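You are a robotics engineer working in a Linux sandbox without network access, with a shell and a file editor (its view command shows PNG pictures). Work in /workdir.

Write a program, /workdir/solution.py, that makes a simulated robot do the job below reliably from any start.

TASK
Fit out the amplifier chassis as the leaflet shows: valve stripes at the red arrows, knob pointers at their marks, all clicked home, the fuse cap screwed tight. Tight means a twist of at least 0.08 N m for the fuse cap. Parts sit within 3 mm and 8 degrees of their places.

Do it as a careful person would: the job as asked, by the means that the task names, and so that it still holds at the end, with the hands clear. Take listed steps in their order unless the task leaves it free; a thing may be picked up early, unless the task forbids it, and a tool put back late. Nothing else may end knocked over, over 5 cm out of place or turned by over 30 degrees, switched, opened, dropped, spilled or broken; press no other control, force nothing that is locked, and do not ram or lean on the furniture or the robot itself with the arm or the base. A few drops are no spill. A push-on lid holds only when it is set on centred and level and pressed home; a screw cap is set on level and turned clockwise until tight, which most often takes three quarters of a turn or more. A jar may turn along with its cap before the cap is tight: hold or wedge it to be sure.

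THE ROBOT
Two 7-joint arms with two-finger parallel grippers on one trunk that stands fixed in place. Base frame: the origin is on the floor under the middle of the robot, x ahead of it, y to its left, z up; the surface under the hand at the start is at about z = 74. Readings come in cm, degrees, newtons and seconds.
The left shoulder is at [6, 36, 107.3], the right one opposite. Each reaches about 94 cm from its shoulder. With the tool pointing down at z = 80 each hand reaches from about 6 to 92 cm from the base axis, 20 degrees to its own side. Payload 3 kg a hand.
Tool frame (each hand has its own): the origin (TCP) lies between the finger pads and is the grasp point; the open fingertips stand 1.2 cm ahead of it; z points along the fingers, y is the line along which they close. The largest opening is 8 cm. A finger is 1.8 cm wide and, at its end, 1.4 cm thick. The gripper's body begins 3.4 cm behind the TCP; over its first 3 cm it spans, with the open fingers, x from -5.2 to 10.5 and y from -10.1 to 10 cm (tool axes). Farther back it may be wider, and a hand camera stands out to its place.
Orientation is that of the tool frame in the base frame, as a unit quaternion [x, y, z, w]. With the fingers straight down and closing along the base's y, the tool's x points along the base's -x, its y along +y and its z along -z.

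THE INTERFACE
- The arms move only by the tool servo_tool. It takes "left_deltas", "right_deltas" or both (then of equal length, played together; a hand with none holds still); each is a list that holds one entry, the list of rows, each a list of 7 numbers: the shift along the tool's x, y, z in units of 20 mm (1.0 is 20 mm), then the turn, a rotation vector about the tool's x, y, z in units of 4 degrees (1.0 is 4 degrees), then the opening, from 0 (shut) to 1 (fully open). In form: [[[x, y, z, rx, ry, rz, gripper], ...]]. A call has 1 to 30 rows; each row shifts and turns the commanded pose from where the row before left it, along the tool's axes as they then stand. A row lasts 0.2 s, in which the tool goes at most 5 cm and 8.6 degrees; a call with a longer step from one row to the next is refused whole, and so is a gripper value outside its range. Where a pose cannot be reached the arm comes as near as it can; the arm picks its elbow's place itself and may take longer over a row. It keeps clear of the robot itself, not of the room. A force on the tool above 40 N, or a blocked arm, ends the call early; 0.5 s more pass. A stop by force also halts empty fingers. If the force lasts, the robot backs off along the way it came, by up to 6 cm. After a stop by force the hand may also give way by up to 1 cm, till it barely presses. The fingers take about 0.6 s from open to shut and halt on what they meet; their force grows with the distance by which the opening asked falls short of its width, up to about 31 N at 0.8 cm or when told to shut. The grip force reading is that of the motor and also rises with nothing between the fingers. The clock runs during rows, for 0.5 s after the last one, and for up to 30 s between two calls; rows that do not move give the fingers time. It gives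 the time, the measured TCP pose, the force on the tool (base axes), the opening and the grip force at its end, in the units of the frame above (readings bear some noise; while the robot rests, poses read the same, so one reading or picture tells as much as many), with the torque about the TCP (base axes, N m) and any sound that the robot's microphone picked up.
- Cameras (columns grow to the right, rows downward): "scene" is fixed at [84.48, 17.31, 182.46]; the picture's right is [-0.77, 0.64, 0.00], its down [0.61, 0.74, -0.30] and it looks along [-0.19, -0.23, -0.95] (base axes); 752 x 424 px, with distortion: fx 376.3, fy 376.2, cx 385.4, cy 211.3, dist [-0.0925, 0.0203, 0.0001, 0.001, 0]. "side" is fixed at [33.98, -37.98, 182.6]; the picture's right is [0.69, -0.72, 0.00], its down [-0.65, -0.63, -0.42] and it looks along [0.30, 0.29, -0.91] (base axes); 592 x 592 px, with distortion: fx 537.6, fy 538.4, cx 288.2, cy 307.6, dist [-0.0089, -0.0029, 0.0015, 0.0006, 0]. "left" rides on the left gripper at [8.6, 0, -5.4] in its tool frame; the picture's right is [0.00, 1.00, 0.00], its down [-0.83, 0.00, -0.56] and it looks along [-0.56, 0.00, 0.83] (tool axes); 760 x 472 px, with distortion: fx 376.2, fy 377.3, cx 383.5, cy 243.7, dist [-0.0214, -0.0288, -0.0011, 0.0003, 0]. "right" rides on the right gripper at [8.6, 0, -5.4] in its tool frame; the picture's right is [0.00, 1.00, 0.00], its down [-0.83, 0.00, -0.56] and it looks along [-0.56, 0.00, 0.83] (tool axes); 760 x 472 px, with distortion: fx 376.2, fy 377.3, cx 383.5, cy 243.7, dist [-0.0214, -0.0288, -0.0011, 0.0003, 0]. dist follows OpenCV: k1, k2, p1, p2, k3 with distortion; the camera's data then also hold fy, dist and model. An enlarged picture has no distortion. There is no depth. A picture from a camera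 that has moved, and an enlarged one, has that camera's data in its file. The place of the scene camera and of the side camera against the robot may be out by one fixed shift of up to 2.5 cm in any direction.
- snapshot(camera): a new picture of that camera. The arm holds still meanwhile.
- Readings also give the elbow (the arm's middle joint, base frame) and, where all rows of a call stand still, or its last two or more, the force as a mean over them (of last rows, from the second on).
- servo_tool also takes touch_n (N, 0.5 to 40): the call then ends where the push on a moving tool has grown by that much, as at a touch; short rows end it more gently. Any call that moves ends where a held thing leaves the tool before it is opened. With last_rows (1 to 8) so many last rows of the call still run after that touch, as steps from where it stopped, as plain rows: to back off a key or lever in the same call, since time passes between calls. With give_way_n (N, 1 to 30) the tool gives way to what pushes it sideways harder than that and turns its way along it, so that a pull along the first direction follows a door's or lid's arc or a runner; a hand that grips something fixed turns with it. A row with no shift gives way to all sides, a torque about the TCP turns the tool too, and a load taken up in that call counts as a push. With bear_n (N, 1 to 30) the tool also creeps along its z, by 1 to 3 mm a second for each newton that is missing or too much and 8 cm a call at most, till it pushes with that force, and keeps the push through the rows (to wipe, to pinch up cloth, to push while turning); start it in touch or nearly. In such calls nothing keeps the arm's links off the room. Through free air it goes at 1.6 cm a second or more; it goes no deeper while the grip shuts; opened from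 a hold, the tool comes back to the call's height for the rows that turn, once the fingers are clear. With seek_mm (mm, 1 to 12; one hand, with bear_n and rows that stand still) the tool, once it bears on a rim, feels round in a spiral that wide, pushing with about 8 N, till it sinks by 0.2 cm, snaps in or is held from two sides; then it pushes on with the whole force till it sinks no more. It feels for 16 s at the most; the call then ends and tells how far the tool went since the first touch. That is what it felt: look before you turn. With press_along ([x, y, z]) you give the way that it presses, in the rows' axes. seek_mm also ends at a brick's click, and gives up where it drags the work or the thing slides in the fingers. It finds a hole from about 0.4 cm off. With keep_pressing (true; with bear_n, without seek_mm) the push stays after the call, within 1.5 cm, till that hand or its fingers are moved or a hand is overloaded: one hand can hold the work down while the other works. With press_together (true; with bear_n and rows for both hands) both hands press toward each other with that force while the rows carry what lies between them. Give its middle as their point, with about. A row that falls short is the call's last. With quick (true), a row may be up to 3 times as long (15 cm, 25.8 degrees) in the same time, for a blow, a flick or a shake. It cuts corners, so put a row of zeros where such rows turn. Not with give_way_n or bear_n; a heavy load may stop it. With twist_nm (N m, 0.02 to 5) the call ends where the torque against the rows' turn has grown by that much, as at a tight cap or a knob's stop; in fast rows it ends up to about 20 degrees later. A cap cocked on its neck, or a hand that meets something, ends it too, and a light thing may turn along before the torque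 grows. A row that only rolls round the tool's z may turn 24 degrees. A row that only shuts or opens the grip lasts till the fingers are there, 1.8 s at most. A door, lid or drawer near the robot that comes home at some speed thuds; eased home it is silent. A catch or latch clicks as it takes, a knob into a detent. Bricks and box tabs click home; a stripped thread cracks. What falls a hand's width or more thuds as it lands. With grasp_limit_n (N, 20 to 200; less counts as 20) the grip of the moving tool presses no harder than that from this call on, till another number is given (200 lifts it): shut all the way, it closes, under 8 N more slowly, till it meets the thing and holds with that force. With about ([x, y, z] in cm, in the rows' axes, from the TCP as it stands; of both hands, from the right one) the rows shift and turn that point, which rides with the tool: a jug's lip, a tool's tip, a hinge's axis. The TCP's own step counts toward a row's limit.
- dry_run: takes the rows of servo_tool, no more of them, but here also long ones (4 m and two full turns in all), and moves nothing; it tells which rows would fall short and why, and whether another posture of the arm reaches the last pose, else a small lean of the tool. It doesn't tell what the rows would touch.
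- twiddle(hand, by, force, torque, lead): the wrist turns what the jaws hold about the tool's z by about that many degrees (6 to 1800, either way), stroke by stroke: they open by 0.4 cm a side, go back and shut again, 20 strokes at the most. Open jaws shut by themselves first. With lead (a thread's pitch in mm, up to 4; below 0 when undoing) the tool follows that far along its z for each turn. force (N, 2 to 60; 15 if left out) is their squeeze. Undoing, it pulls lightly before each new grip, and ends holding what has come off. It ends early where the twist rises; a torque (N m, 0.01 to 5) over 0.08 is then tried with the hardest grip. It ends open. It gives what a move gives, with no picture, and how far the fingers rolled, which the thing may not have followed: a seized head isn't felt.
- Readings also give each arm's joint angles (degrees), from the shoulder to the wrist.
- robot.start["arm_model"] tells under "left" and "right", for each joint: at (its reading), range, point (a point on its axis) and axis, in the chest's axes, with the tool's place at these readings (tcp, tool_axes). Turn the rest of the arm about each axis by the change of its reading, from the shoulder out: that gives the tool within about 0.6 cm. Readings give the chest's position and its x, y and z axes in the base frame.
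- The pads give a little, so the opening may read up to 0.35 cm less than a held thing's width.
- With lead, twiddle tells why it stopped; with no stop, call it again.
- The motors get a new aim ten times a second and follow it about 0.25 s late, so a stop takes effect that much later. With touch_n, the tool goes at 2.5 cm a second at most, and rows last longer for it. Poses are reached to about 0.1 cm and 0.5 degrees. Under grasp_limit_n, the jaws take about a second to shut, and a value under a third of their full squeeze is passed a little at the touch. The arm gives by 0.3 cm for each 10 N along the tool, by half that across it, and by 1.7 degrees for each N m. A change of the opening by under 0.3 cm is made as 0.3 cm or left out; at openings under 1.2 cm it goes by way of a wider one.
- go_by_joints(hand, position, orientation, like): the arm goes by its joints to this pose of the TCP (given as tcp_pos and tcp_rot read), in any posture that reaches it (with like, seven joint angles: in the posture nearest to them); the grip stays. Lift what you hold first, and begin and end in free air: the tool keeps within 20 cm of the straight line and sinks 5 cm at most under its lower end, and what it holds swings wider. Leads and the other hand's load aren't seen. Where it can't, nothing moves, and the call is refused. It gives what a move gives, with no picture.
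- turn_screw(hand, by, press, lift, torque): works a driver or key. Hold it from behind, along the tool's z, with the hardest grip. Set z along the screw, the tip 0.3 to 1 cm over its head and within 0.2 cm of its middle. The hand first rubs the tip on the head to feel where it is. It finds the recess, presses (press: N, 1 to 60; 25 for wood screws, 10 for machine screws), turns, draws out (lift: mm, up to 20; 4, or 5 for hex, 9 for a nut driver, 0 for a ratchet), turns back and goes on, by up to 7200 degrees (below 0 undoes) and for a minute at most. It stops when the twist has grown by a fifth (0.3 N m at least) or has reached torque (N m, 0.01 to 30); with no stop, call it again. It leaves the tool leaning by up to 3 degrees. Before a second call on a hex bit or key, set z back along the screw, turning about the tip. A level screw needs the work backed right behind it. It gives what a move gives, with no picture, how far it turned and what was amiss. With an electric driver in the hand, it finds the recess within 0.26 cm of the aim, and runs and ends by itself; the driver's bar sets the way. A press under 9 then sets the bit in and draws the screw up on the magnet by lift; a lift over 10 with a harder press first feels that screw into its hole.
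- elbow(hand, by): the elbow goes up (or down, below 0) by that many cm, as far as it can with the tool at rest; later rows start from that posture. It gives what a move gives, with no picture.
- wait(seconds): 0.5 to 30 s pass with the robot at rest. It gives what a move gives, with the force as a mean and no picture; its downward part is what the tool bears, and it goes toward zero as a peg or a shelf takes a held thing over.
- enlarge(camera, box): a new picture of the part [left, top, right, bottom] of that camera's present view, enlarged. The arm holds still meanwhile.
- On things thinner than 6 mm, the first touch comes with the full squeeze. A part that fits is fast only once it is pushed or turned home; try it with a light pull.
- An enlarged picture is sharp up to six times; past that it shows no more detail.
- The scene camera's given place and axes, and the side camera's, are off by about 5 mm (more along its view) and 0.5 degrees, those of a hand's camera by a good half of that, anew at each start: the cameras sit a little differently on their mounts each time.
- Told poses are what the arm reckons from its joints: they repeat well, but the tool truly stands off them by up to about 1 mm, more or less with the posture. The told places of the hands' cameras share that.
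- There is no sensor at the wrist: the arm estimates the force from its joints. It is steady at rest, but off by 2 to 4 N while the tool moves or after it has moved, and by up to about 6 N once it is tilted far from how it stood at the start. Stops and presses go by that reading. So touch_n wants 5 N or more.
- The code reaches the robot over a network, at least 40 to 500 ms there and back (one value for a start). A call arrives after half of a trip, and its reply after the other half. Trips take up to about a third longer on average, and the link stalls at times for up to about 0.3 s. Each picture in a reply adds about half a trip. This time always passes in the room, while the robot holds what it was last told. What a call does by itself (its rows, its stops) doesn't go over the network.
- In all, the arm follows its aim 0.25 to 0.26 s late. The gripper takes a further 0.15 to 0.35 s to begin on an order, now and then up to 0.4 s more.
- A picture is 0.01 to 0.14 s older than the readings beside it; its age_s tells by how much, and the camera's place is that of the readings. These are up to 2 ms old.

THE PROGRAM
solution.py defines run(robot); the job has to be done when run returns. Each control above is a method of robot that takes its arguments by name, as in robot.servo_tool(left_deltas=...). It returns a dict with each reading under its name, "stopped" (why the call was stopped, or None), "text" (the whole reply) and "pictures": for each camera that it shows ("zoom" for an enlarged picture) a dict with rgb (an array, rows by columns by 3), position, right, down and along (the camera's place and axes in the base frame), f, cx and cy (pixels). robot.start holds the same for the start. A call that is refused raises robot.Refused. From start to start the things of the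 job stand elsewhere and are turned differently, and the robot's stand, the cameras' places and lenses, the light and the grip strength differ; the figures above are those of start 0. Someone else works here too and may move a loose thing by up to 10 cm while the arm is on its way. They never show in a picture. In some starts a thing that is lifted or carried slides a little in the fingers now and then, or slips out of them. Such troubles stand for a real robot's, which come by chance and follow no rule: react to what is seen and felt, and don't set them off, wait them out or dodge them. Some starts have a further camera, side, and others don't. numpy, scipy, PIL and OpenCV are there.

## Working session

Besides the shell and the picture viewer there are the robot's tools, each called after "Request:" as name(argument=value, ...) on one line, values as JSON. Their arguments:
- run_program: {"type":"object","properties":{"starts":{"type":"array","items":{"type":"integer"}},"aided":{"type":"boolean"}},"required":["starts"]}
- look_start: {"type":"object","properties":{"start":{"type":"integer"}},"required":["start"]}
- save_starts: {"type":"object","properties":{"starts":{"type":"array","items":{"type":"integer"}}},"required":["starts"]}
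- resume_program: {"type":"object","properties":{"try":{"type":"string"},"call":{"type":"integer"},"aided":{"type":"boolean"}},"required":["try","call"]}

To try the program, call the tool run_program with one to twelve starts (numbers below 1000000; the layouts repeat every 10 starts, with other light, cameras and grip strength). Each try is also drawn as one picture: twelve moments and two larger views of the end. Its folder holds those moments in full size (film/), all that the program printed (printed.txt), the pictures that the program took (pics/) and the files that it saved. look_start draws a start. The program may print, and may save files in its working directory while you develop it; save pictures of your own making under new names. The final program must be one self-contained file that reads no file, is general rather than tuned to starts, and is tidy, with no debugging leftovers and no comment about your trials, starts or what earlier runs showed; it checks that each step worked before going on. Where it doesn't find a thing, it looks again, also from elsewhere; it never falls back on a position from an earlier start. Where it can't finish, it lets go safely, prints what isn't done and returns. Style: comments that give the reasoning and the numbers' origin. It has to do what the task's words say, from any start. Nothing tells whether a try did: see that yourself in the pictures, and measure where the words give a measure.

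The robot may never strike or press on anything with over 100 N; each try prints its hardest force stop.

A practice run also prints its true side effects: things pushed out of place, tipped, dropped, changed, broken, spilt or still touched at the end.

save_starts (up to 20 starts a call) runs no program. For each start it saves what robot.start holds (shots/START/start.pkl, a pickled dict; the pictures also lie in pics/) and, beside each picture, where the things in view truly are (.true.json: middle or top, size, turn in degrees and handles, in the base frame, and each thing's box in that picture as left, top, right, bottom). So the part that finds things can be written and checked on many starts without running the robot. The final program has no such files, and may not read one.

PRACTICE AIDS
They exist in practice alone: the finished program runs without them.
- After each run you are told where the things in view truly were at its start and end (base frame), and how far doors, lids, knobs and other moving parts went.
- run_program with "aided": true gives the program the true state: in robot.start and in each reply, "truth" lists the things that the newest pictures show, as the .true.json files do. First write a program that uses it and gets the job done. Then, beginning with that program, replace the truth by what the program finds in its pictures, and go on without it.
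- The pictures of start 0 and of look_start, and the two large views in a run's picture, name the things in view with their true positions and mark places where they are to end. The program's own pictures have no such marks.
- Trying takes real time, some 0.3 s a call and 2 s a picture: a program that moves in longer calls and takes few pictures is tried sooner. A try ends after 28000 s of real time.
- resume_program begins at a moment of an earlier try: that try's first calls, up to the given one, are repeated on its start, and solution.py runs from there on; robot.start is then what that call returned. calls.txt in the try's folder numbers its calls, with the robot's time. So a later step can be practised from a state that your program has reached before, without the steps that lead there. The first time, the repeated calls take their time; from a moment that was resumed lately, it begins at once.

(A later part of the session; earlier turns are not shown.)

```bash
cd /workdir && wc -l src/*.py dev/devtail.py && cat build.sh && cat src/10_base.py src/20_shapes.py src/25_things.py
```

```text
    99 src/10_base.py
   124 src/20_shapes.py
   152 src/25_things.py
   233 src/30_view.py
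   420 src/40_bench.py
   192 src/50_arm.py
   254 src/60_plan.py
   134 src/70_scout.py
   249 src/80_job.py
    87 dev/devtail.py
  1944 total
#!/bin/bash
# build.sh [final | experiment file]
cd /workdir
if [ "$1" = final ]; then cat src/[0-9]*.py > solution.py; else cat src/[0-9]*.py dev/devtail.py $1 > solution.py; fi
python3 -m py_compile solution.py && wc -l solution.py
"""Fit out the valve amplifier chassis.

Lengths are in cm, angles in degrees, forces in N.  A pose is a 4 x 4 matrix in the base frame.
"""
import copy
import itertools
from dataclasses import dataclass
from functools import cached_property, lru_cache

import cv2
import numpy as np
from scipy import linalg, ndimage, sparse
from scipy.spatial.transform import Rotation

# ---------------------------------------------------------------------------------------------
# Geometry (most helpers take stacks of vectors or poses as well as single ones)
# ---------------------------------------------------------------------------------------------

UP = np.array([0.0, 0.0, 1.0])
DOWN = np.diag([-1.0, 1.0, -1.0])  # tool axes with the fingers down, closing along the base's y


def norm(v):
    return np.linalg.norm(v, axis=-1)


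def unit(v):
    return v / np.maximum(norm(v), 1e-9)[..., None]


def dot(a, b):
    return np.sum(a * b, axis=-1)


def wrap(degrees):
    return (degrees + 180.0) % 360.0 - 180.0


def heading(degrees):
    """The level unit vector at this angle from the base's x."""
    angle = np.radians(degrees)
    return np.stack([np.cos(angle), np.sin(angle), np.zeros_like(angle)], axis=-1)


def bearing(v):
    return np.degrees(np.arctan2(v[..., 1], v[..., 0]))


def angle_between(a, b):
    return np.degrees(np.arccos(np.clip(dot(unit(a), unit(b)), -1.0, 1.0)))


def turn(vector):
    """The rotation matrix of a rotation vector in degrees."""
    vector = np.asarray(vector, float)
    matrices = Rotation.from_rotvec(vector.reshape(-1, 3), degrees=True).as_matrix()
    return matrices.reshape(vector.shape + (3,))


def yawed(degrees):
    return turn(np.multiply.outer(degrees, UP))


def swing(a, b):
    """The rotation vector of the shortest turn from direction a to direction b."""
    axis = np.cross(a, b) + [1e-7, 0.0, 0.0]  # opposite directions need some axis too
    return unit(axis) * angle_between(a, b)[..., None]


def frame(axes=np.eye(3), place=np.zeros(3)):
    axes, place = np.asarray(axes, float), np.asarray(place, float)
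    pose = np.zeros(np.broadcast_shapes(axes.shape[:-2], place.shape[:-1]) + (4, 4))
    pose[..., :3, :3], pose[..., :3, 3], pose[..., 3, 3] = axes, place, 1.0
    return pose


def place_of(pose):
    return pose[..., :3, 3]


def axis_of(pose):
    return pose[..., :3, 2]


def shifted(pose, by):
    return frame(pose[..., :3, :3], place_of(pose) + by)


def carry(pose, points):
    """Points given in a pose's own frame, in the frame that the pose is given in."""
    return np.asarray(points) @ np.swapaxes(pose[..., :3, :3], -1, -2) + place_of(pose)[..., None, :]


def grid(*axes):
    return np.stack(np.meshgrid(*axes, indexing="ij"), axis=-1).reshape(-1, len(axes)).astype(float)


def corners(x, y, z):
    return grid(x, y, z)


# ---------------------------------------------------------------------------------------------
# Shapes.  Each one tells which edges and which coloured patches an eye at a given place sees.
# ---------------------------------------------------------------------------------------------

# Colours as (hue, its tolerance, least and most saturation, least and most lightness).  Hue and
# saturation are the angle and length of (log R/G, log B/G) after white balance; lightness is the
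# log of the brightness over that of the surroundings.  The limits hold nine tenths of each paint.
PAINTS = {"red": (0, 22, 0.35, 9, -9, 9), "orange": (-43, 20, 0.45, 9, -9, 9), "yellow": (-80, 15, 0.4, 9, -9, 9),
          "green": (-150, 25, 0.35, 9, -9, 9), "blue": (130, 17, 0.36, 9, -9, 9), "mat": (143, 18, 0.14, 0.4, -9, 9),
          "wood": (-57, 16, 0.24, 0.55, -9, 9), "grey": (0, 999, -9, 0.25, -9, 9), "dark": (0, 999, -9, 0.5, -9, -0.3),
          "cream": (0, 999, -9, 0.18, 0.2, 9), "mirror": (0, 999, -9, 0.42, -9, 9)}
COLOURS = list(PAINTS)


def circle(x, y, z, radius, count=16):
    """Points on a level circle, each with the direction of the edge there."""
    angles = (np.arange(count) + 0.5) * 360.0 / count
    return np.c_[[x, y, z] + radius * heading(angles), heading(angles + 90.0)]


def line(a, b, count=12):
    a, b = np.asarray(a, float), np.asarray(b, float)
    shares = (np.arange(count)[:, None] + 0.5) / count
    return np.c_[a + shares * (b - a), np.tile(unit(b - a), (count, 1))]


def rectangle(x, y, z, spacing=1.0):
    loop = [(x[0], y[0], z), (x[1], y[0], z), (x[1], y[1], z), (x[0], y[1], z)]
    return np.concatenate([line(a, b, max(3, int(norm(np.subtract(a, b)) / spacing)))
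                           for a, b in zip(loop, loop[1:] + loop[:1])])


class Flat:
    """A thing whose edges stay where they are for any eye above it."""

    def __init__(self, edges, paint=()):
        self.wire = np.concatenate(edges)
        self.length = 2 * norm(self.wire[:, :3]).max()
        self.colours = np.array([COLOURS.index(colour) for colour, spots in paint for _ in spots], int)
        self.spots = np.array([spot for _, spots in paint for spot in spots], float).reshape(-1, 3)

    def edges(self, eyes):
        wire = np.broadcast_to(self.wire, (len(eyes),) + self.wire.shape)
        return wire[..., :3], wire[..., 3:], np.ones(wire.shape[:2])

    def patches(self, eyes):
        spots = np.broadcast_to(self.spots, (len(eyes),) + self.spots.shape)
        return spots, self.colours, np.ones(spots.shape[:2])


class Turned:
    """A body of revolution.  Its frame is at its middle, with z towards the end that goes up.

    Heights are given from its foot.  solids and glass: (from, to, radius) of opaque and of clear
    cylinders; rings: (height, radius) of visible circles; dome: (height, radius) of the base of a
    round top; paint: (colour, from, to, radius) of a wall, or of a face where from equals to.
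    """

    def __init__(self, length, solids, rings, paint, glass=(), dome=None):
        self.length, self.dome = length, dome
        self.solids = list(solids)
        if dome:  # the cylinder inside the dome stands for it where it hides things
            self.solids.append((dome[0], (dome[0] + length) / 2, 0.86 * dome[1]))
        self.walls = np.array([(z, r, min(1.0, (z1 - z0) / 2.0)) for z0, z1, r in [*solids, *glass]
                               for z in np.linspace(z0, z1, 2 * int(3 + z1 - z0) + 1)[1::2]])
        self.rings = np.concatenate([circle(0, 0, z, r) for z, r in rings])
        spots = []
        for colour, z0, z1, r in paint:
            if z0 == z1:
                outward = UP if z0 > length / 2 else -UP
                spots += [(COLOURS.index(colour), *(r * side + z0 * UP), *outward, r * r)
                          for side in heading(np.array([45.0, 135.0, 225.0, 315.0]))]
            else:
                spots += [(COLOURS.index(colour), *(r * side + z * UP), *side, r * (z1 - z0) / 4)
                          for side in heading(np.array([-45.0, 0.0, 45.0])) for z in np.linspace(z0, z1, 7)[1::2]]
        self.spots = np.array(spots)

    def _facing(self, eyes):
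        """Work in a frame at the foot that is spun so that the eye lies over its +x."""
        eye = np.c_[norm(eyes[:, :2]), np.zeros(len(eyes)), eyes[:, 2] + self.length / 2]
        return eye[:, None], frame(yawed(bearing(eyes)), -UP * self.length / 2)

    def _in_sight(self, points, eye):
        """False where the line from a point to the eye runs through one of the solids."""
        ray = eye - points
        rise = np.where(np.abs(ray[..., 2]) < 1e-6, 1e-6, ray[..., 2])
        nearest = -dot(points[..., :2], ray[..., :2]) / np.maximum(dot(ray[..., :2], ray[..., :2]), 1e-9)
        clear = np.ones(ray.shape[:-1], bool)
        for z0, z1, radius in self.solids:
            a, b = (z0 + 0.02 - points[..., 2]) / rise, (z1 - 0.02 - points[..., 2]) / rise
            enter, leave = np.maximum(np.minimum(a, b), 0.0), np.maximum(a, b)
            share = np.clip(nearest, enter, np.maximum(enter, leave))[..., None]
            clear &= (leave <= enter) | (norm((points + share * ray)[..., :2]) > radius - 0.02)
        return clear

    def edges(self, eyes):
        eye, spun = self._facing(eyes)
        z, r, share = self.walls.T
        grazing = np.degrees(np.arccos(np.minimum(r / np.maximum(eye[..., 0], 1e-6), 1.0)))
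        foreshortened = share * unit(eye)[..., 0] * (grazing > 0)
        pieces = [(r[:, None] * heading(side * grazing) + np.outer(z, UP), UP, foreshortened) for side in (-1, 1)]
        pieces.append((self.rings[:, :3], self.rings[:, 3:], np.ones((len(eyes), len(self.rings)))))
        if self.dome:
            # Squeezed along z the dome is part of a unit sphere, whose outline is a circle.
            base, radius = self.dome
            stretch = np.array([radius, radius, self.length - base])
            sight = (eye - base * UP) / stretch
            far = norm(sight)[..., None]
            side = np.array([0.0, 1.0, 0.0])
            over = np.cross(sight / far, side)
            cos, sin = heading(np.linspace(20.0, 160.0, 8)).T[:2, :, None]
            rim = sight / far ** 2 + np.sqrt(1 - far ** -2.0) * (cos * side + sin * over)
            pieces.append((rim * stretch + base * UP, unit((cos * over - sin * side) * stretch), rim[..., 2] > 0))
        points, tangents = (np.concatenate([np.broadcast_to(p[k], p[2].shape + (3,)) for p in pieces], 1) for k in (0, 1))
        weights = np.concatenate([p[2] for p in pieces], 1) * self._in_sight(points, eye)
        return carry(spun, points), tangents @ np.swapaxes(spun[:, :3, :3], 1, 2), weights

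    def patches(self, eyes):
        eye, spun = self._facing(eyes)
        points, outward, area = self.spots[:, 1:4], self.spots[:, 4:7], self.spots[:, 7]
        weights = area * np.maximum(dot(unit(eye - points), outward), 0.0) * self._in_sight(points, eye)
        return carry(spun, points), self.spots[:, 0].astype(int), weights


# ---------------------------------------------------------------------------------------------
# The things of the job.  Their sizes were measured in close pictures from the hands' cameras.
# ---------------------------------------------------------------------------------------------

@dataclass(eq=False)
class Kind:
    name: str
    shape: Turned
    body: tuple              # (from, to, radius) of the stretches of its hull, from the foot up
    stations: tuple          # heights on its axis at which the fingers may take it
    sunk: float = 0.0        # how deep its foot lies under the top of the holder that it comes in
    mark: str = ""           # "stripe" or "pointer"; that lies on the +x side of the part's frame
    ink: int = 1             # 1 for a light mark, -1 for a dark one
    topsy: bool = False      # whether it can stand on its head

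    @property
    def length(self):
        return self.shape.length

    @property
    def radius(self):
        return max(radius for _, _, radius in self.body)

    @cached_property
    def skin(self):
        """Points all over its hull, closer together than the cells of a height map."""
        hoops = [(z, radius) for z0, z1, radius in self.body for z in np.linspace(z0, z1, 2 + int((z1 - z0) / 0.12))]
        hoops += [(z, r) for z0, z1, radius in self.body for z in (z0, z1) for r in np.arange(0.0, radius, 0.12)]
        return np.concatenate([circle(0, 0, z - self.length / 2, radius, 80)[:, :3] for z, radius in hoops])

    def foot(self, pose):
        return place_of(pose) - self.length / 2 * axis_of(pose)

    def hull(self, pose):
        """Points on hoops around it."""
        rims = [circle(0, 0, z - self.length / 2, radius, 12)[:, :3]
                for z0, z1, radius in self.body for z in np.linspace(z0, z1, 2 + int((z1 - z0) / 1.5))]
        return carry(pose, np.concatenate(rims))


def large_valve(name, length, colour):
    low, high = 3.1 + np.multiply([0.197, 0.745], length - 3.1)  # the mica discs at the ends of its anode
    dome = length - 0.58
    shape = Turned(length, solids=[(1.21, 3.09, 1.58), (low, high, 0.86)], glass=[(3.14, dome, 1.36)], dome=(dome, 1.36),
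                   rings=[(1.21, 1.58), (3.09, 1.58), (3.14, 1.36), (low, 1.25), (high, 1.25), (dome, 1.36)],
                   paint=[(colour, 1.21, 3.09, 1.58)])
    return Kind(name, shape, ((0.0, 1.2, 1.0), (1.2, 3.1, 1.58), (3.1, length, 1.38)),
                stations=(length - 1.5, length - 2.5, length / 2), sunk=0.9, mark="stripe")


def knob(name, colour, length=1.8, radius=1.13, bore=0.35, **more):
    shape = Turned(length, solids=[(0.0, length - 0.45, radius), (length - 0.45, length - 0.03, radius - 0.04)],
                   rings=[(0.0, bore), (0.0, radius), (length - 0.45, radius), (length - 0.03, radius - 0.04)],
                   paint=[(colour, length, length, 0.7), (colour.replace("cream", "grey"), 0.0, length - 0.2, radius)])
    return Kind(name, shape, ((0.0, length, radius),), stations=(length - 0.7, length - 0.3), topsy=True, **more)


OUTPUT_VALVE = large_valve("output valve", 9.3, "dark")
RECTIFIER = large_valve("rectifier valve", 7.7, "orange")
SMALL_VALVE = Kind("small valve",
                   Turned(5.7, solids=[(1.75, 4.46, 0.62)], glass=[(0.7, 5.3, 0.96)], dome=(5.3, 0.96),
                          rings=[(1.75, 0.9), (4.46, 0.9), (5.3, 0.96)], paint=[("mirror", 1.9, 4.3, 0.62)]),
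                   ((0.0, 0.7, 0.6), (0.7, 5.7, 0.98)), stations=(4.5, 3.7, 2.9), sunk=0.7)
CAN = Kind("screening can",
           Turned(6.5, solids=[(0.0, 6.5, 1.38)], paint=[("mirror", 0.5, 6.0, 1.38), ("mirror", 6.5, 6.5, 0.95)],
                  rings=[(0.0, 1.38), (0.0, 1.17), (6.17, 1.38), (6.5, 1.37), (6.5, 0.49)]),
           ((0.0, 6.5, 1.39),), stations=(5.3, 4.3, 3.3), topsy=True)
CAPACITOR = Kind("filter capacitor",
                 Turned(5.8, solids=[(0.06, 5.55, 1.74)], rings=[(0.06, 1.74), (4.64, 1.74), (5.15, 1.74), (5.8, 1.35)],
                        paint=[("blue", 0.3, 4.4, 1.74), ("yellow", 4.8, 5.0, 1.74)]),
                 ((0.0, 5.8, 1.75),), stations=(4.6, 3.8, 2.9), topsy=True)
FUSE = Kind("fuse",
            Turned(3.2, solids=[(0.0, 0.5, 0.3), (2.7, 3.2, 0.3)], glass=[(0.5, 2.7, 0.28)],
                   rings=[(z, 0.3) for z in (0.0, 0.5, 2.7, 3.2)], paint=[("mirror", 0.0, 0.5, 0.3), ("mirror", 2.7, 3.2, 0.3)]),
            ((0.0, 3.2, 0.3),), stations=(3.0,), sunk=1.2)
FUSE_CAP = knob("fuse cap", "dark", length=2.15, radius=1.17, bore=0.8)
KNOBS = [knob(f"{name} knob", colour, mark="pointer", ink=ink) for name, colour, ink in
         [("red", "red", 1), ("blue", "blue", 1), ("green", "green", 1), ("yellow", "yellow", -1), ("white", "cream", -1)]]


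@dataclass(eq=False)
class Seat:
    kind: Kind
    spot: tuple              # on the chassis' top, in the chassis' frame
    mouth: float             # height over the top at which the part's foot first meets something
    depth: float             # height of its foot over the top when it is home
    facing: float = None     # where its mark has to point, from the chassis' x
    clicks: bool = True
    lean: float = 5.5        # how far it may lean there

    def pose(self, chassis, foot=None, spin=None):
        """The part's pose when home, or with its foot at another height or with another spin."""
        height = (self.depth if foot is None else foot) + self.kind.length / 2
        return chassis @ frame(yawed((self.facing or 0.0) if spin is None else spin), [*self.spot, height])


# The chassis' frame is at the middle of its top, with x from the knobs to the large valves.
LARGE_SOCKETS = [(5.6, 12.5), (5.6, 6.0), (5.6, -0.5)]
SMALL_SOCKETS = [(-1.8, 12.5), (-1.8, 6.5), (-1.8, 0.5)]
CLAMPS = [(-1.8, -5.8), (-1.8, -12.4)]
SHAFTS = [(-7.3, 13.0 - 5.3 * k) for k in range(5)]
HOLDER = (-7.6, -13.5)
FITTINGS = [(LARGE_SOCKETS, 1.75, 1.25), (SMALL_SOCKETS, 1.15, 0.85), (CLAMPS, 2.15, 1.5), (SHAFTS, 0.5, 1.45),
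            ([HOLDER], 0.8, 2.2)]  # with their radii and heights
TRANSFORMER = ((2.8, 10.0), (-15.0, -6.5), (0.0, 6.1))

# The leaflet's steps, in its order.  Stripes face the arrows in front of the sockets; the knobs'
# marks lie behind them.
SEATS = [*(Seat(kind, spot, 1.24, 0.35, 180.0) for kind, spot in zip((OUTPUT_VALVE, OUTPUT_VALVE, RECTIFIER), LARGE_SOCKETS)),
         *(Seat(SMALL_VALVE, spot, 0.84, 0.35, lean=2.5) for spot in SMALL_SOCKETS),  # or the can won't go over it
         *(Seat(CAN, spot, 6.05, 0.15) for spot in SMALL_SOCKETS),
         *(Seat(CAPACITOR, spot, 1.5, 0.1) for spot in CLAMPS),
         Seat(FUSE, HOLDER, 2.2, 0.1, clicks=False, lean=12.0), Seat(FUSE_CAP, HOLDER, 3.3, 1.52, clicks=False, lean=12.0),
         *(Seat(kind, spot, 1.42, 0.4, 0.0) for kind, spot in zip(KNOBS, SHAFTS))]

CHASSIS = Flat([*(circle(*spot, 0.07, r) for spot in SHAFTS for r in (1.569, 1.248)),
                *(circle(*spot, 1.31, r) for spot in LARGE_SOCKETS for r in (1.686, 0.957)),
                *(circle(*spot, 0.91, r) for spot in SMALL_SOCKETS for r in (1.109, 0.647)),
                *(circle(*spot, 1.56, r) for spot in CLAMPS for r in (2.084, 1.847)),
                line((-5.14, -15, 0.07), (-5.14, 15, 0.07), 20)])
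CHASSIS_OUTLINE = Flat([rectangle((-10, 10), (-16, 16), 0.0), line((-5.14, -15, 0), (-5.14, 15, 0), 30),
                        *(circle(*spot, 0.0, 1.4, 8) for spot in SHAFTS),
                        *(circle(*spot, 1.24, 0.96, 8) for spot in LARGE_SOCKETS),
                        *(circle(*spot, 1.49, 1.85, 12) for spot in CLAMPS)])
CHASSIS_HEIGHT, MAT_HEIGHT, HOLDER_HEIGHT = 4.5, 0.8, 1.2


@dataclass(eq=False)
class Holder:
    """A wooden block with holes, in which parts come.  Its frame is at the middle of its top."""
    width: float
    length: float
    holes: tuple
    bore: float
    takes: tuple

    @cached_property
    def shape(self):
        x, y = self.width / 2, self.length / 2
        spots = grid([0.5 - x, x - 0.5], np.linspace(0.5 - y, y - 0.5, 8), [0.0])
        return Flat([rectangle((-x, x), (-y, y), 0.0, 0.5)], [("wood", spots)])


HOLDERS = [Holder(5.4, 21.0, (-7.0, 0.0, 7.0), 1.1, (OUTPUT_VALVE, RECTIFIER)),
           Holder(5.0, 21.0, (-7.0, 0.0, 7.0), 0.7, (SMALL_VALVE,)),
           Holder(3.6, 3.6, (0.0,), 0.4, (FUSE,))]

# An A3 sheet that leans back by 30 degrees; its frame is on the table under the middle of its foot.
LEAFLET_CORNERS = np.array([(0.0, -21.0, 1.0), (0.0, 21.0, 1.0), (14.85, 21.0, 26.7), (14.85, -21.0, 26.7)])
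LEAFLET = Flat([line(a, b, 30) for a, b in zip(LEAFLET_CORNERS, np.roll(LEAFLET_CORNERS, 1, 0))])
```

```bash
cd /workdir && cat src/30_view.py
```

```text
# ---------------------------------------------------------------------------------------------
# Pictures, and fitting shapes to them
# ---------------------------------------------------------------------------------------------

def sample(image, pixels):
    """Bilinear values of an image at an array of (column, row); zero outside it."""
    flat = np.clip(pixels.reshape(-1, 2), -9.0, 9999.0).astype(np.float32)
    padded = np.concatenate([flat, np.zeros((-len(flat) % 512 + 512, 2), np.float32)])  # remap wants a 2-d map
    values = cv2.remap(image, padded.reshape(-1, 512, 2), None, cv2.INTER_LINEAR)
    return values.reshape((-1,) + image.shape[2:])[:len(flat)].reshape(pixels.shape[:-1] + image.shape[2:])


class View:
    """An undistorted picture from a hand's camera, with the pose it was taken from."""

    def __init__(self, picture, arm, target):
        self.arm, self.tool, self.rgb, self.f = arm, arm.tool, picture["rgb"], picture["f"]
        self.centre = np.array([picture["cx"], picture["cy"]]) - 0.5  # array indices name pixel middles
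        self.told = frame(np.transpose([picture[k] for k in ("right", "down", "along")]), picture["position"])
        self.scale = self.f / norm(target - place_of(self.told))  # pixels per cm at the target
        self.clear = np.zeros(self.rgb.shape[:2], np.uint8)
        self.clear[3:-3, 3:-3] = 1
        self.floor = 0.0                                         # edges under this height are down in a hole
        # The square root evens out the grain between bright and shaded parts of a picture.
        smooth = cv2.GaussianBlur(np.sqrt(self.rgb.astype(np.float32) + 4.0), (0, 0), 0.9)
        gx, gy = (cv2.Sobel(smooth, cv2.CV_32F, dx, 1 - dx, scale=0.125) for dx in (1, 0))
        self.slopes = np.dstack([dot(gx, gx), dot(gx, gy), dot(gy, gy)])
        # Most of a picture is plain, so a low quantile of its slope measures the grain.
        self.faint = max(0.05, 3.5 * np.sqrt(np.quantile((self.slopes[..., 0] + self.slopes[..., 2])[::4, ::4], 0.3)))

    @property
    def camera(self):
        return self.told @ self.arm.mount

    def copy(self):
        """The same picture, from which other things can be struck."""
        twin = copy.copy(self)
        twin.clear = self.clear.copy()
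        return twin

    @cached_property
    def paints(self):
        """For each of the colours how well each pixel fits it, 0 to 1, at half the size."""
        small = cv2.pyrDown(self.rgb)
        around = cv2.medianBlur(cv2.resize(small.max(2), None, fx=0.25, fy=0.25, interpolation=cv2.INTER_AREA), 21)
        red, green, blue = np.log(small / self.arm.white + 8.0).astype(np.float32).transpose(2, 0, 1)
        hue, saturation = np.degrees(np.arctan2(blue - green, red - green)), np.hypot(blue - green, red - green)
        light = np.log((small.max(2) + 8.0) / (cv2.resize(around, hue.shape[::-1]) + 8.0)).astype(np.float32)
        inside = [np.minimum.reduce([(within - np.abs(wrap(hue - tone))) / 10, (saturation - pale) / 0.1,
                                     (rich - saturation) / 0.1, (light - dim) / 0.2, (bright - light) / 0.2])
                  for tone, within, pale, rich, dim, bright in PAINTS.values()]
        return np.clip(np.array(inside) + 0.5, 0.0, 1.0).astype(np.float16)

    @cached_property
    def layers(self):
        """Half-size maps for a coarse search: nearness to an edge for 8 directions, then the colours."""
        maps, slopes = [], cv2.pyrDown(self.slopes)
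        for along in heading(np.arange(8) * 22.5).astype(np.float32):
            steep = self.contrast(slopes, along) ** 2
            near = grown = steep / (steep + self.faint ** 2) * self.clear[::2, ::2]
            for step in range(1, 6):
                grown = cv2.dilate(grown, cv2.getStructuringElement(step % 2, (3, 3)))
                near = np.maximum(near, grown * (1 - step / 7))
            maps.append(near)
        return (255 * np.concatenate([maps, self.paints])).astype(np.uint8)

    def project(self, points):
        camera = self.camera
        local = (points - place_of(camera)) @ camera[:3, :3]
        return self.centre + self.f * local[..., :2] / np.maximum(local[..., 2:], 0.5)

    def shows(self, points):
        return sample(self.clear, self.project(points)) > 0

    def covers(self, poses, shape):
        """For which of these poses the shape is at least partly in the picture."""
        off = np.abs(self.project(place_of(poses)) - np.array(self.clear.shape[::-1]) / 2)
        return np.all(off < np.array(self.clear.shape[::-1]) / 2 + shape.length / 2 * self.scale, axis=-1)

    def hide(self, points):
        """Leave out of all fits what lies behind the convex hull of these points."""
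        hull = cv2.convexHull(np.clip(self.project(points), -5000, 5000).astype(np.int32))
        cv2.fillConvexPoly(self.clear, hull, 0)

    def outline(self, shape, poses):
        """The edge points of a shape at each of these poses, their directions and weights."""
        eyes = carry(np.linalg.inv(poses), [place_of(self.camera)])[:, 0]
        points, tangents, weights = shape.edges(eyes)
        points = carry(poses, points)
        return points, tangents @ np.swapaxes(poses[:, :3, :3], 1, 2), weights * (points[..., 2] > self.floor)

    def coat(self, shape, poses):
        """The painted spots of a shape at each of these poses, their colours and weights."""
        eyes = carry(np.linalg.inv(poses), [place_of(self.camera)])[:, 0]
        points, colours, weights = shape.patches(eyes)
        return carry(poses, points), np.broadcast_to(colours, weights.shape), weights

    def lookup(self, maps, points, layers, weights, offsets=np.zeros((1, 3))):
        """Weighted sums of map values, and of the weights in sight, for each pose and each offset of it."""
        pose, point = np.nonzero(weights > 0)
        camera = self.camera
        x, y, z = (((points[pose, point] - place_of(camera)) @ camera[:3, :3]).T.astype(np.float32)[:, :, None]
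                   + (offsets @ camera[:3, :3]).T.astype(np.float32)[:, None])
        z = np.float32(self.f / 2) / np.maximum(z, 0.5)
        column, row = (np.clip(a * z + np.float32(c / 2 + 0.5), 0, size - 1).astype(np.int32)
                       for a, c, size in zip((x, y), self.centre, maps.shape[:0:-1]))
        pixel = row * maps.shape[2] + column
        seen = np.ascontiguousarray(self.clear[::2, ::2]).take(pixel).astype(np.float32)
        values = maps.take(pixel + (layers[pose, point] * maps[0].size)[:, None]) * seen
        summing = sparse.csr_matrix((weights[pose, point], (pose, np.arange(len(pose)))), (len(points), len(pose)))
        return np.array([summing @ values, summing @ seen])

    @staticmethod
    def contrast(slopes, along):
        """How steeply the colour changes across a direction; nil for edges 35 degrees off it."""
        x, y = along[..., 0], along[..., 1]
        lengthwise = slopes[..., 0] * x * x + 2 * slopes[..., 1] * x * y + slopes[..., 2] * y * y
        return np.sqrt(np.maximum(slopes[..., 0] + slopes[..., 2] - 3 * lengthwise, 0.0))

    def match(self, points, tangents, reach):
        """For each edge point the likeliest edge in the picture within reach.

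        Gives the direction in which the point would have to move, how far, and a strength 0 to 1.
        """
        across = unit(np.cross(tangents, points - place_of(self.camera)))
        here = self.project(points)
        sideways = (self.project(points + 0.01 * across) - here) / 0.01
        along = unit(self.project(points + 0.01 * tangents) - here)
        count = int(np.clip(reach * self.scale, 2, 24)) + 1
        offsets = np.arange(-count, count + 1, dtype=np.float32) * reach / (count - 1)
        pixels = here[..., None, :].astype(np.float32) + offsets[:, None] * sideways[..., None, :].astype(np.float32)
        steep = self.contrast(sample(self.slopes, pixels), along[..., None, :].astype(np.float32))
        before, peak, after = steep[..., :-2], steep[..., 1:-1], steep[..., 2:]
        merit = (peak > before) * (peak >= after) * peak / (peak + 3 * self.faint) * np.exp(-(offsets[1:-1] / reach) ** 2)
        best = merit.argmax(-1)[..., None]
        before, peak, after, merit = (np.take_along_axis(a, best, -1)[..., 0] for a in (before, peak, after, merit))
        between = np.clip(0.5 * (before - after) / np.minimum(before - 2 * peak + after, -1e-6), -0.5, 0.5)
        distance = offsets[best[..., 0] + 1] + between * (offsets[1] - offsets[0])
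        return across, distance, (merit > 0) * peak ** 2 / (peak ** 2 + self.faint ** 2)

    def pulls(self, shape, poses, reach):
        """What this picture says about a small move (shift, turn in radians) of each pose.

        Gives the normal equations of a robust fit, and the points and directions behind them.
        """
        points, tangents, weights = self.outline(shape, poses)
        weights = weights * self.shows(points)
        across, distance, strength = self.match(points, tangents, reach)
        levers = np.concatenate([across, np.cross(points - place_of(poses)[:, None], across)], -1)
        # Neighbouring points share their errors: count each as if it were good to 0.1 cm.
        weights = weights * strength / (1 + (distance / (0.4 * reach)) ** 2) / 0.1 ** 2
        weighted = np.swapaxes(levers * weights[..., None], 1, 2)
        return weighted @ levers, (weighted @ distance[..., None])[..., 0]


def moved(poses, step):
    return frame(turn(np.degrees(step[..., 3:])) @ poses[..., :3, :3], place_of(poses) + step[..., :3])


def doubt(shift, tilt, axes=np.eye(3)):
    """The information in a guess that is good to these cm and degrees along and about the axes."""
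    information = np.zeros((6, 6))
    information[:3, :3] = axes / np.square(np.broadcast_to(shift, 3)) @ axes.T
    information[3:, 3:] = axes / np.square(np.radians(np.broadcast_to(tilt, 3))) @ axes.T
    return information


def refine(views, shape, poses, prior, reaches=(0.5, 0.35, 0.2, 0.12, 0.12)):
    """Pull a stack of guessed poses onto the edges in the views, with a narrowing search."""
    poses, travelled = poses.copy(), np.zeros((len(poses), 6))
    prior = np.broadcast_to(prior, (len(poses), 6, 6))
    for reach in reaches:
        matrix, vector = prior.copy(), -(prior @ travelled[..., None])[..., 0]
        for view in views:
            near = view.covers(poses, shape)
            if near.any():
                more = view.pulls(shape, poses[near], reach)
                matrix[near] += more[0]
                vector[near] += more[1]
        step = np.linalg.solve(matrix, vector[..., None])[..., 0]
        poses, travelled = moved(poses, step), travelled + step
    return poses


def verdict(edges, paint, enough):
    """A score from 0 to 1 out of the (fitting, seen) sums.  What is hardly seen scores little."""
    return edges[0] / np.maximum(edges[1], enough) * (0.5 + 0.5 * (paint[0] + 0.08) / (paint[1] + 0.1))


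def sweep(views, shape, poses, offsets):
    """Coarse scores of a shape for each pose, shifted by each offset."""
    edges, paint = np.zeros((2, 2, len(poses), len(offsets)))
    whole = 1.0
    for view in views:
        points, tangents, weights = view.outline(shape, poses)
        whole = np.maximum(whole, weights.sum(1, keepdims=True))
        along = view.project(points + 0.01 * tangents) - view.project(points)
        edges += view.lookup(view.layers, points, np.rint(bearing(along) / 22.5).astype(int) % 8, weights, offsets)
        points, colours, weights = view.coat(shape, poses)
        paint += view.lookup(view.layers, points, colours + 8, weights, offsets)
    edges[0] /= 255
    paint[0] /= 255
    return verdict(edges, paint, whole * min(1.5, 0.6 * len(views) + 0.1))


def agreement(views, shape, poses, reach=0.12):
    """Fine scores of a shape at these poses."""
    edges, paint = np.zeros((2, 2, len(poses)))
    whole = np.ones(len(poses))
    for view in views:
        near = view.covers(poses, shape)
        if near.any():
            # Each picture may be out by about a millimetre against the others.
            own = refine([view], shape, poses[near], doubt(0.08, 0.5), (2 * reach, 1.2 * reach))
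            points, tangents, weights = view.outline(shape, own)
            whole[near] = np.maximum(whole[near], weights.sum(1))
            weights = weights * view.shows(points)
            edges[:, near] += [dot(weights, view.match(points, tangents, reach)[2]), weights.sum(1)]
            paint[:, near] += view.lookup(view.paints, *view.coat(shape, own))[..., 0]
    return verdict(edges, paint, whole * min(1.5, 0.6 * len(views) + 0.1))


def distinct(poses, scores, most, apart=1.0, turned=25.0, axis=2):
    """The indices of the best poses, leaving out those that are much like a better one."""
    order, chosen = np.argsort(-scores), []
    while len(order) and len(chosen) < most:
        best = poses[order[0]]
        chosen.append(order[0])
        order = order[(norm(place_of(poses[order]) - place_of(best)) > apart)
                      | (angle_between(poses[order, :3, axis], best[:3, axis]) > turned)]
    return np.array(chosen, int)
```

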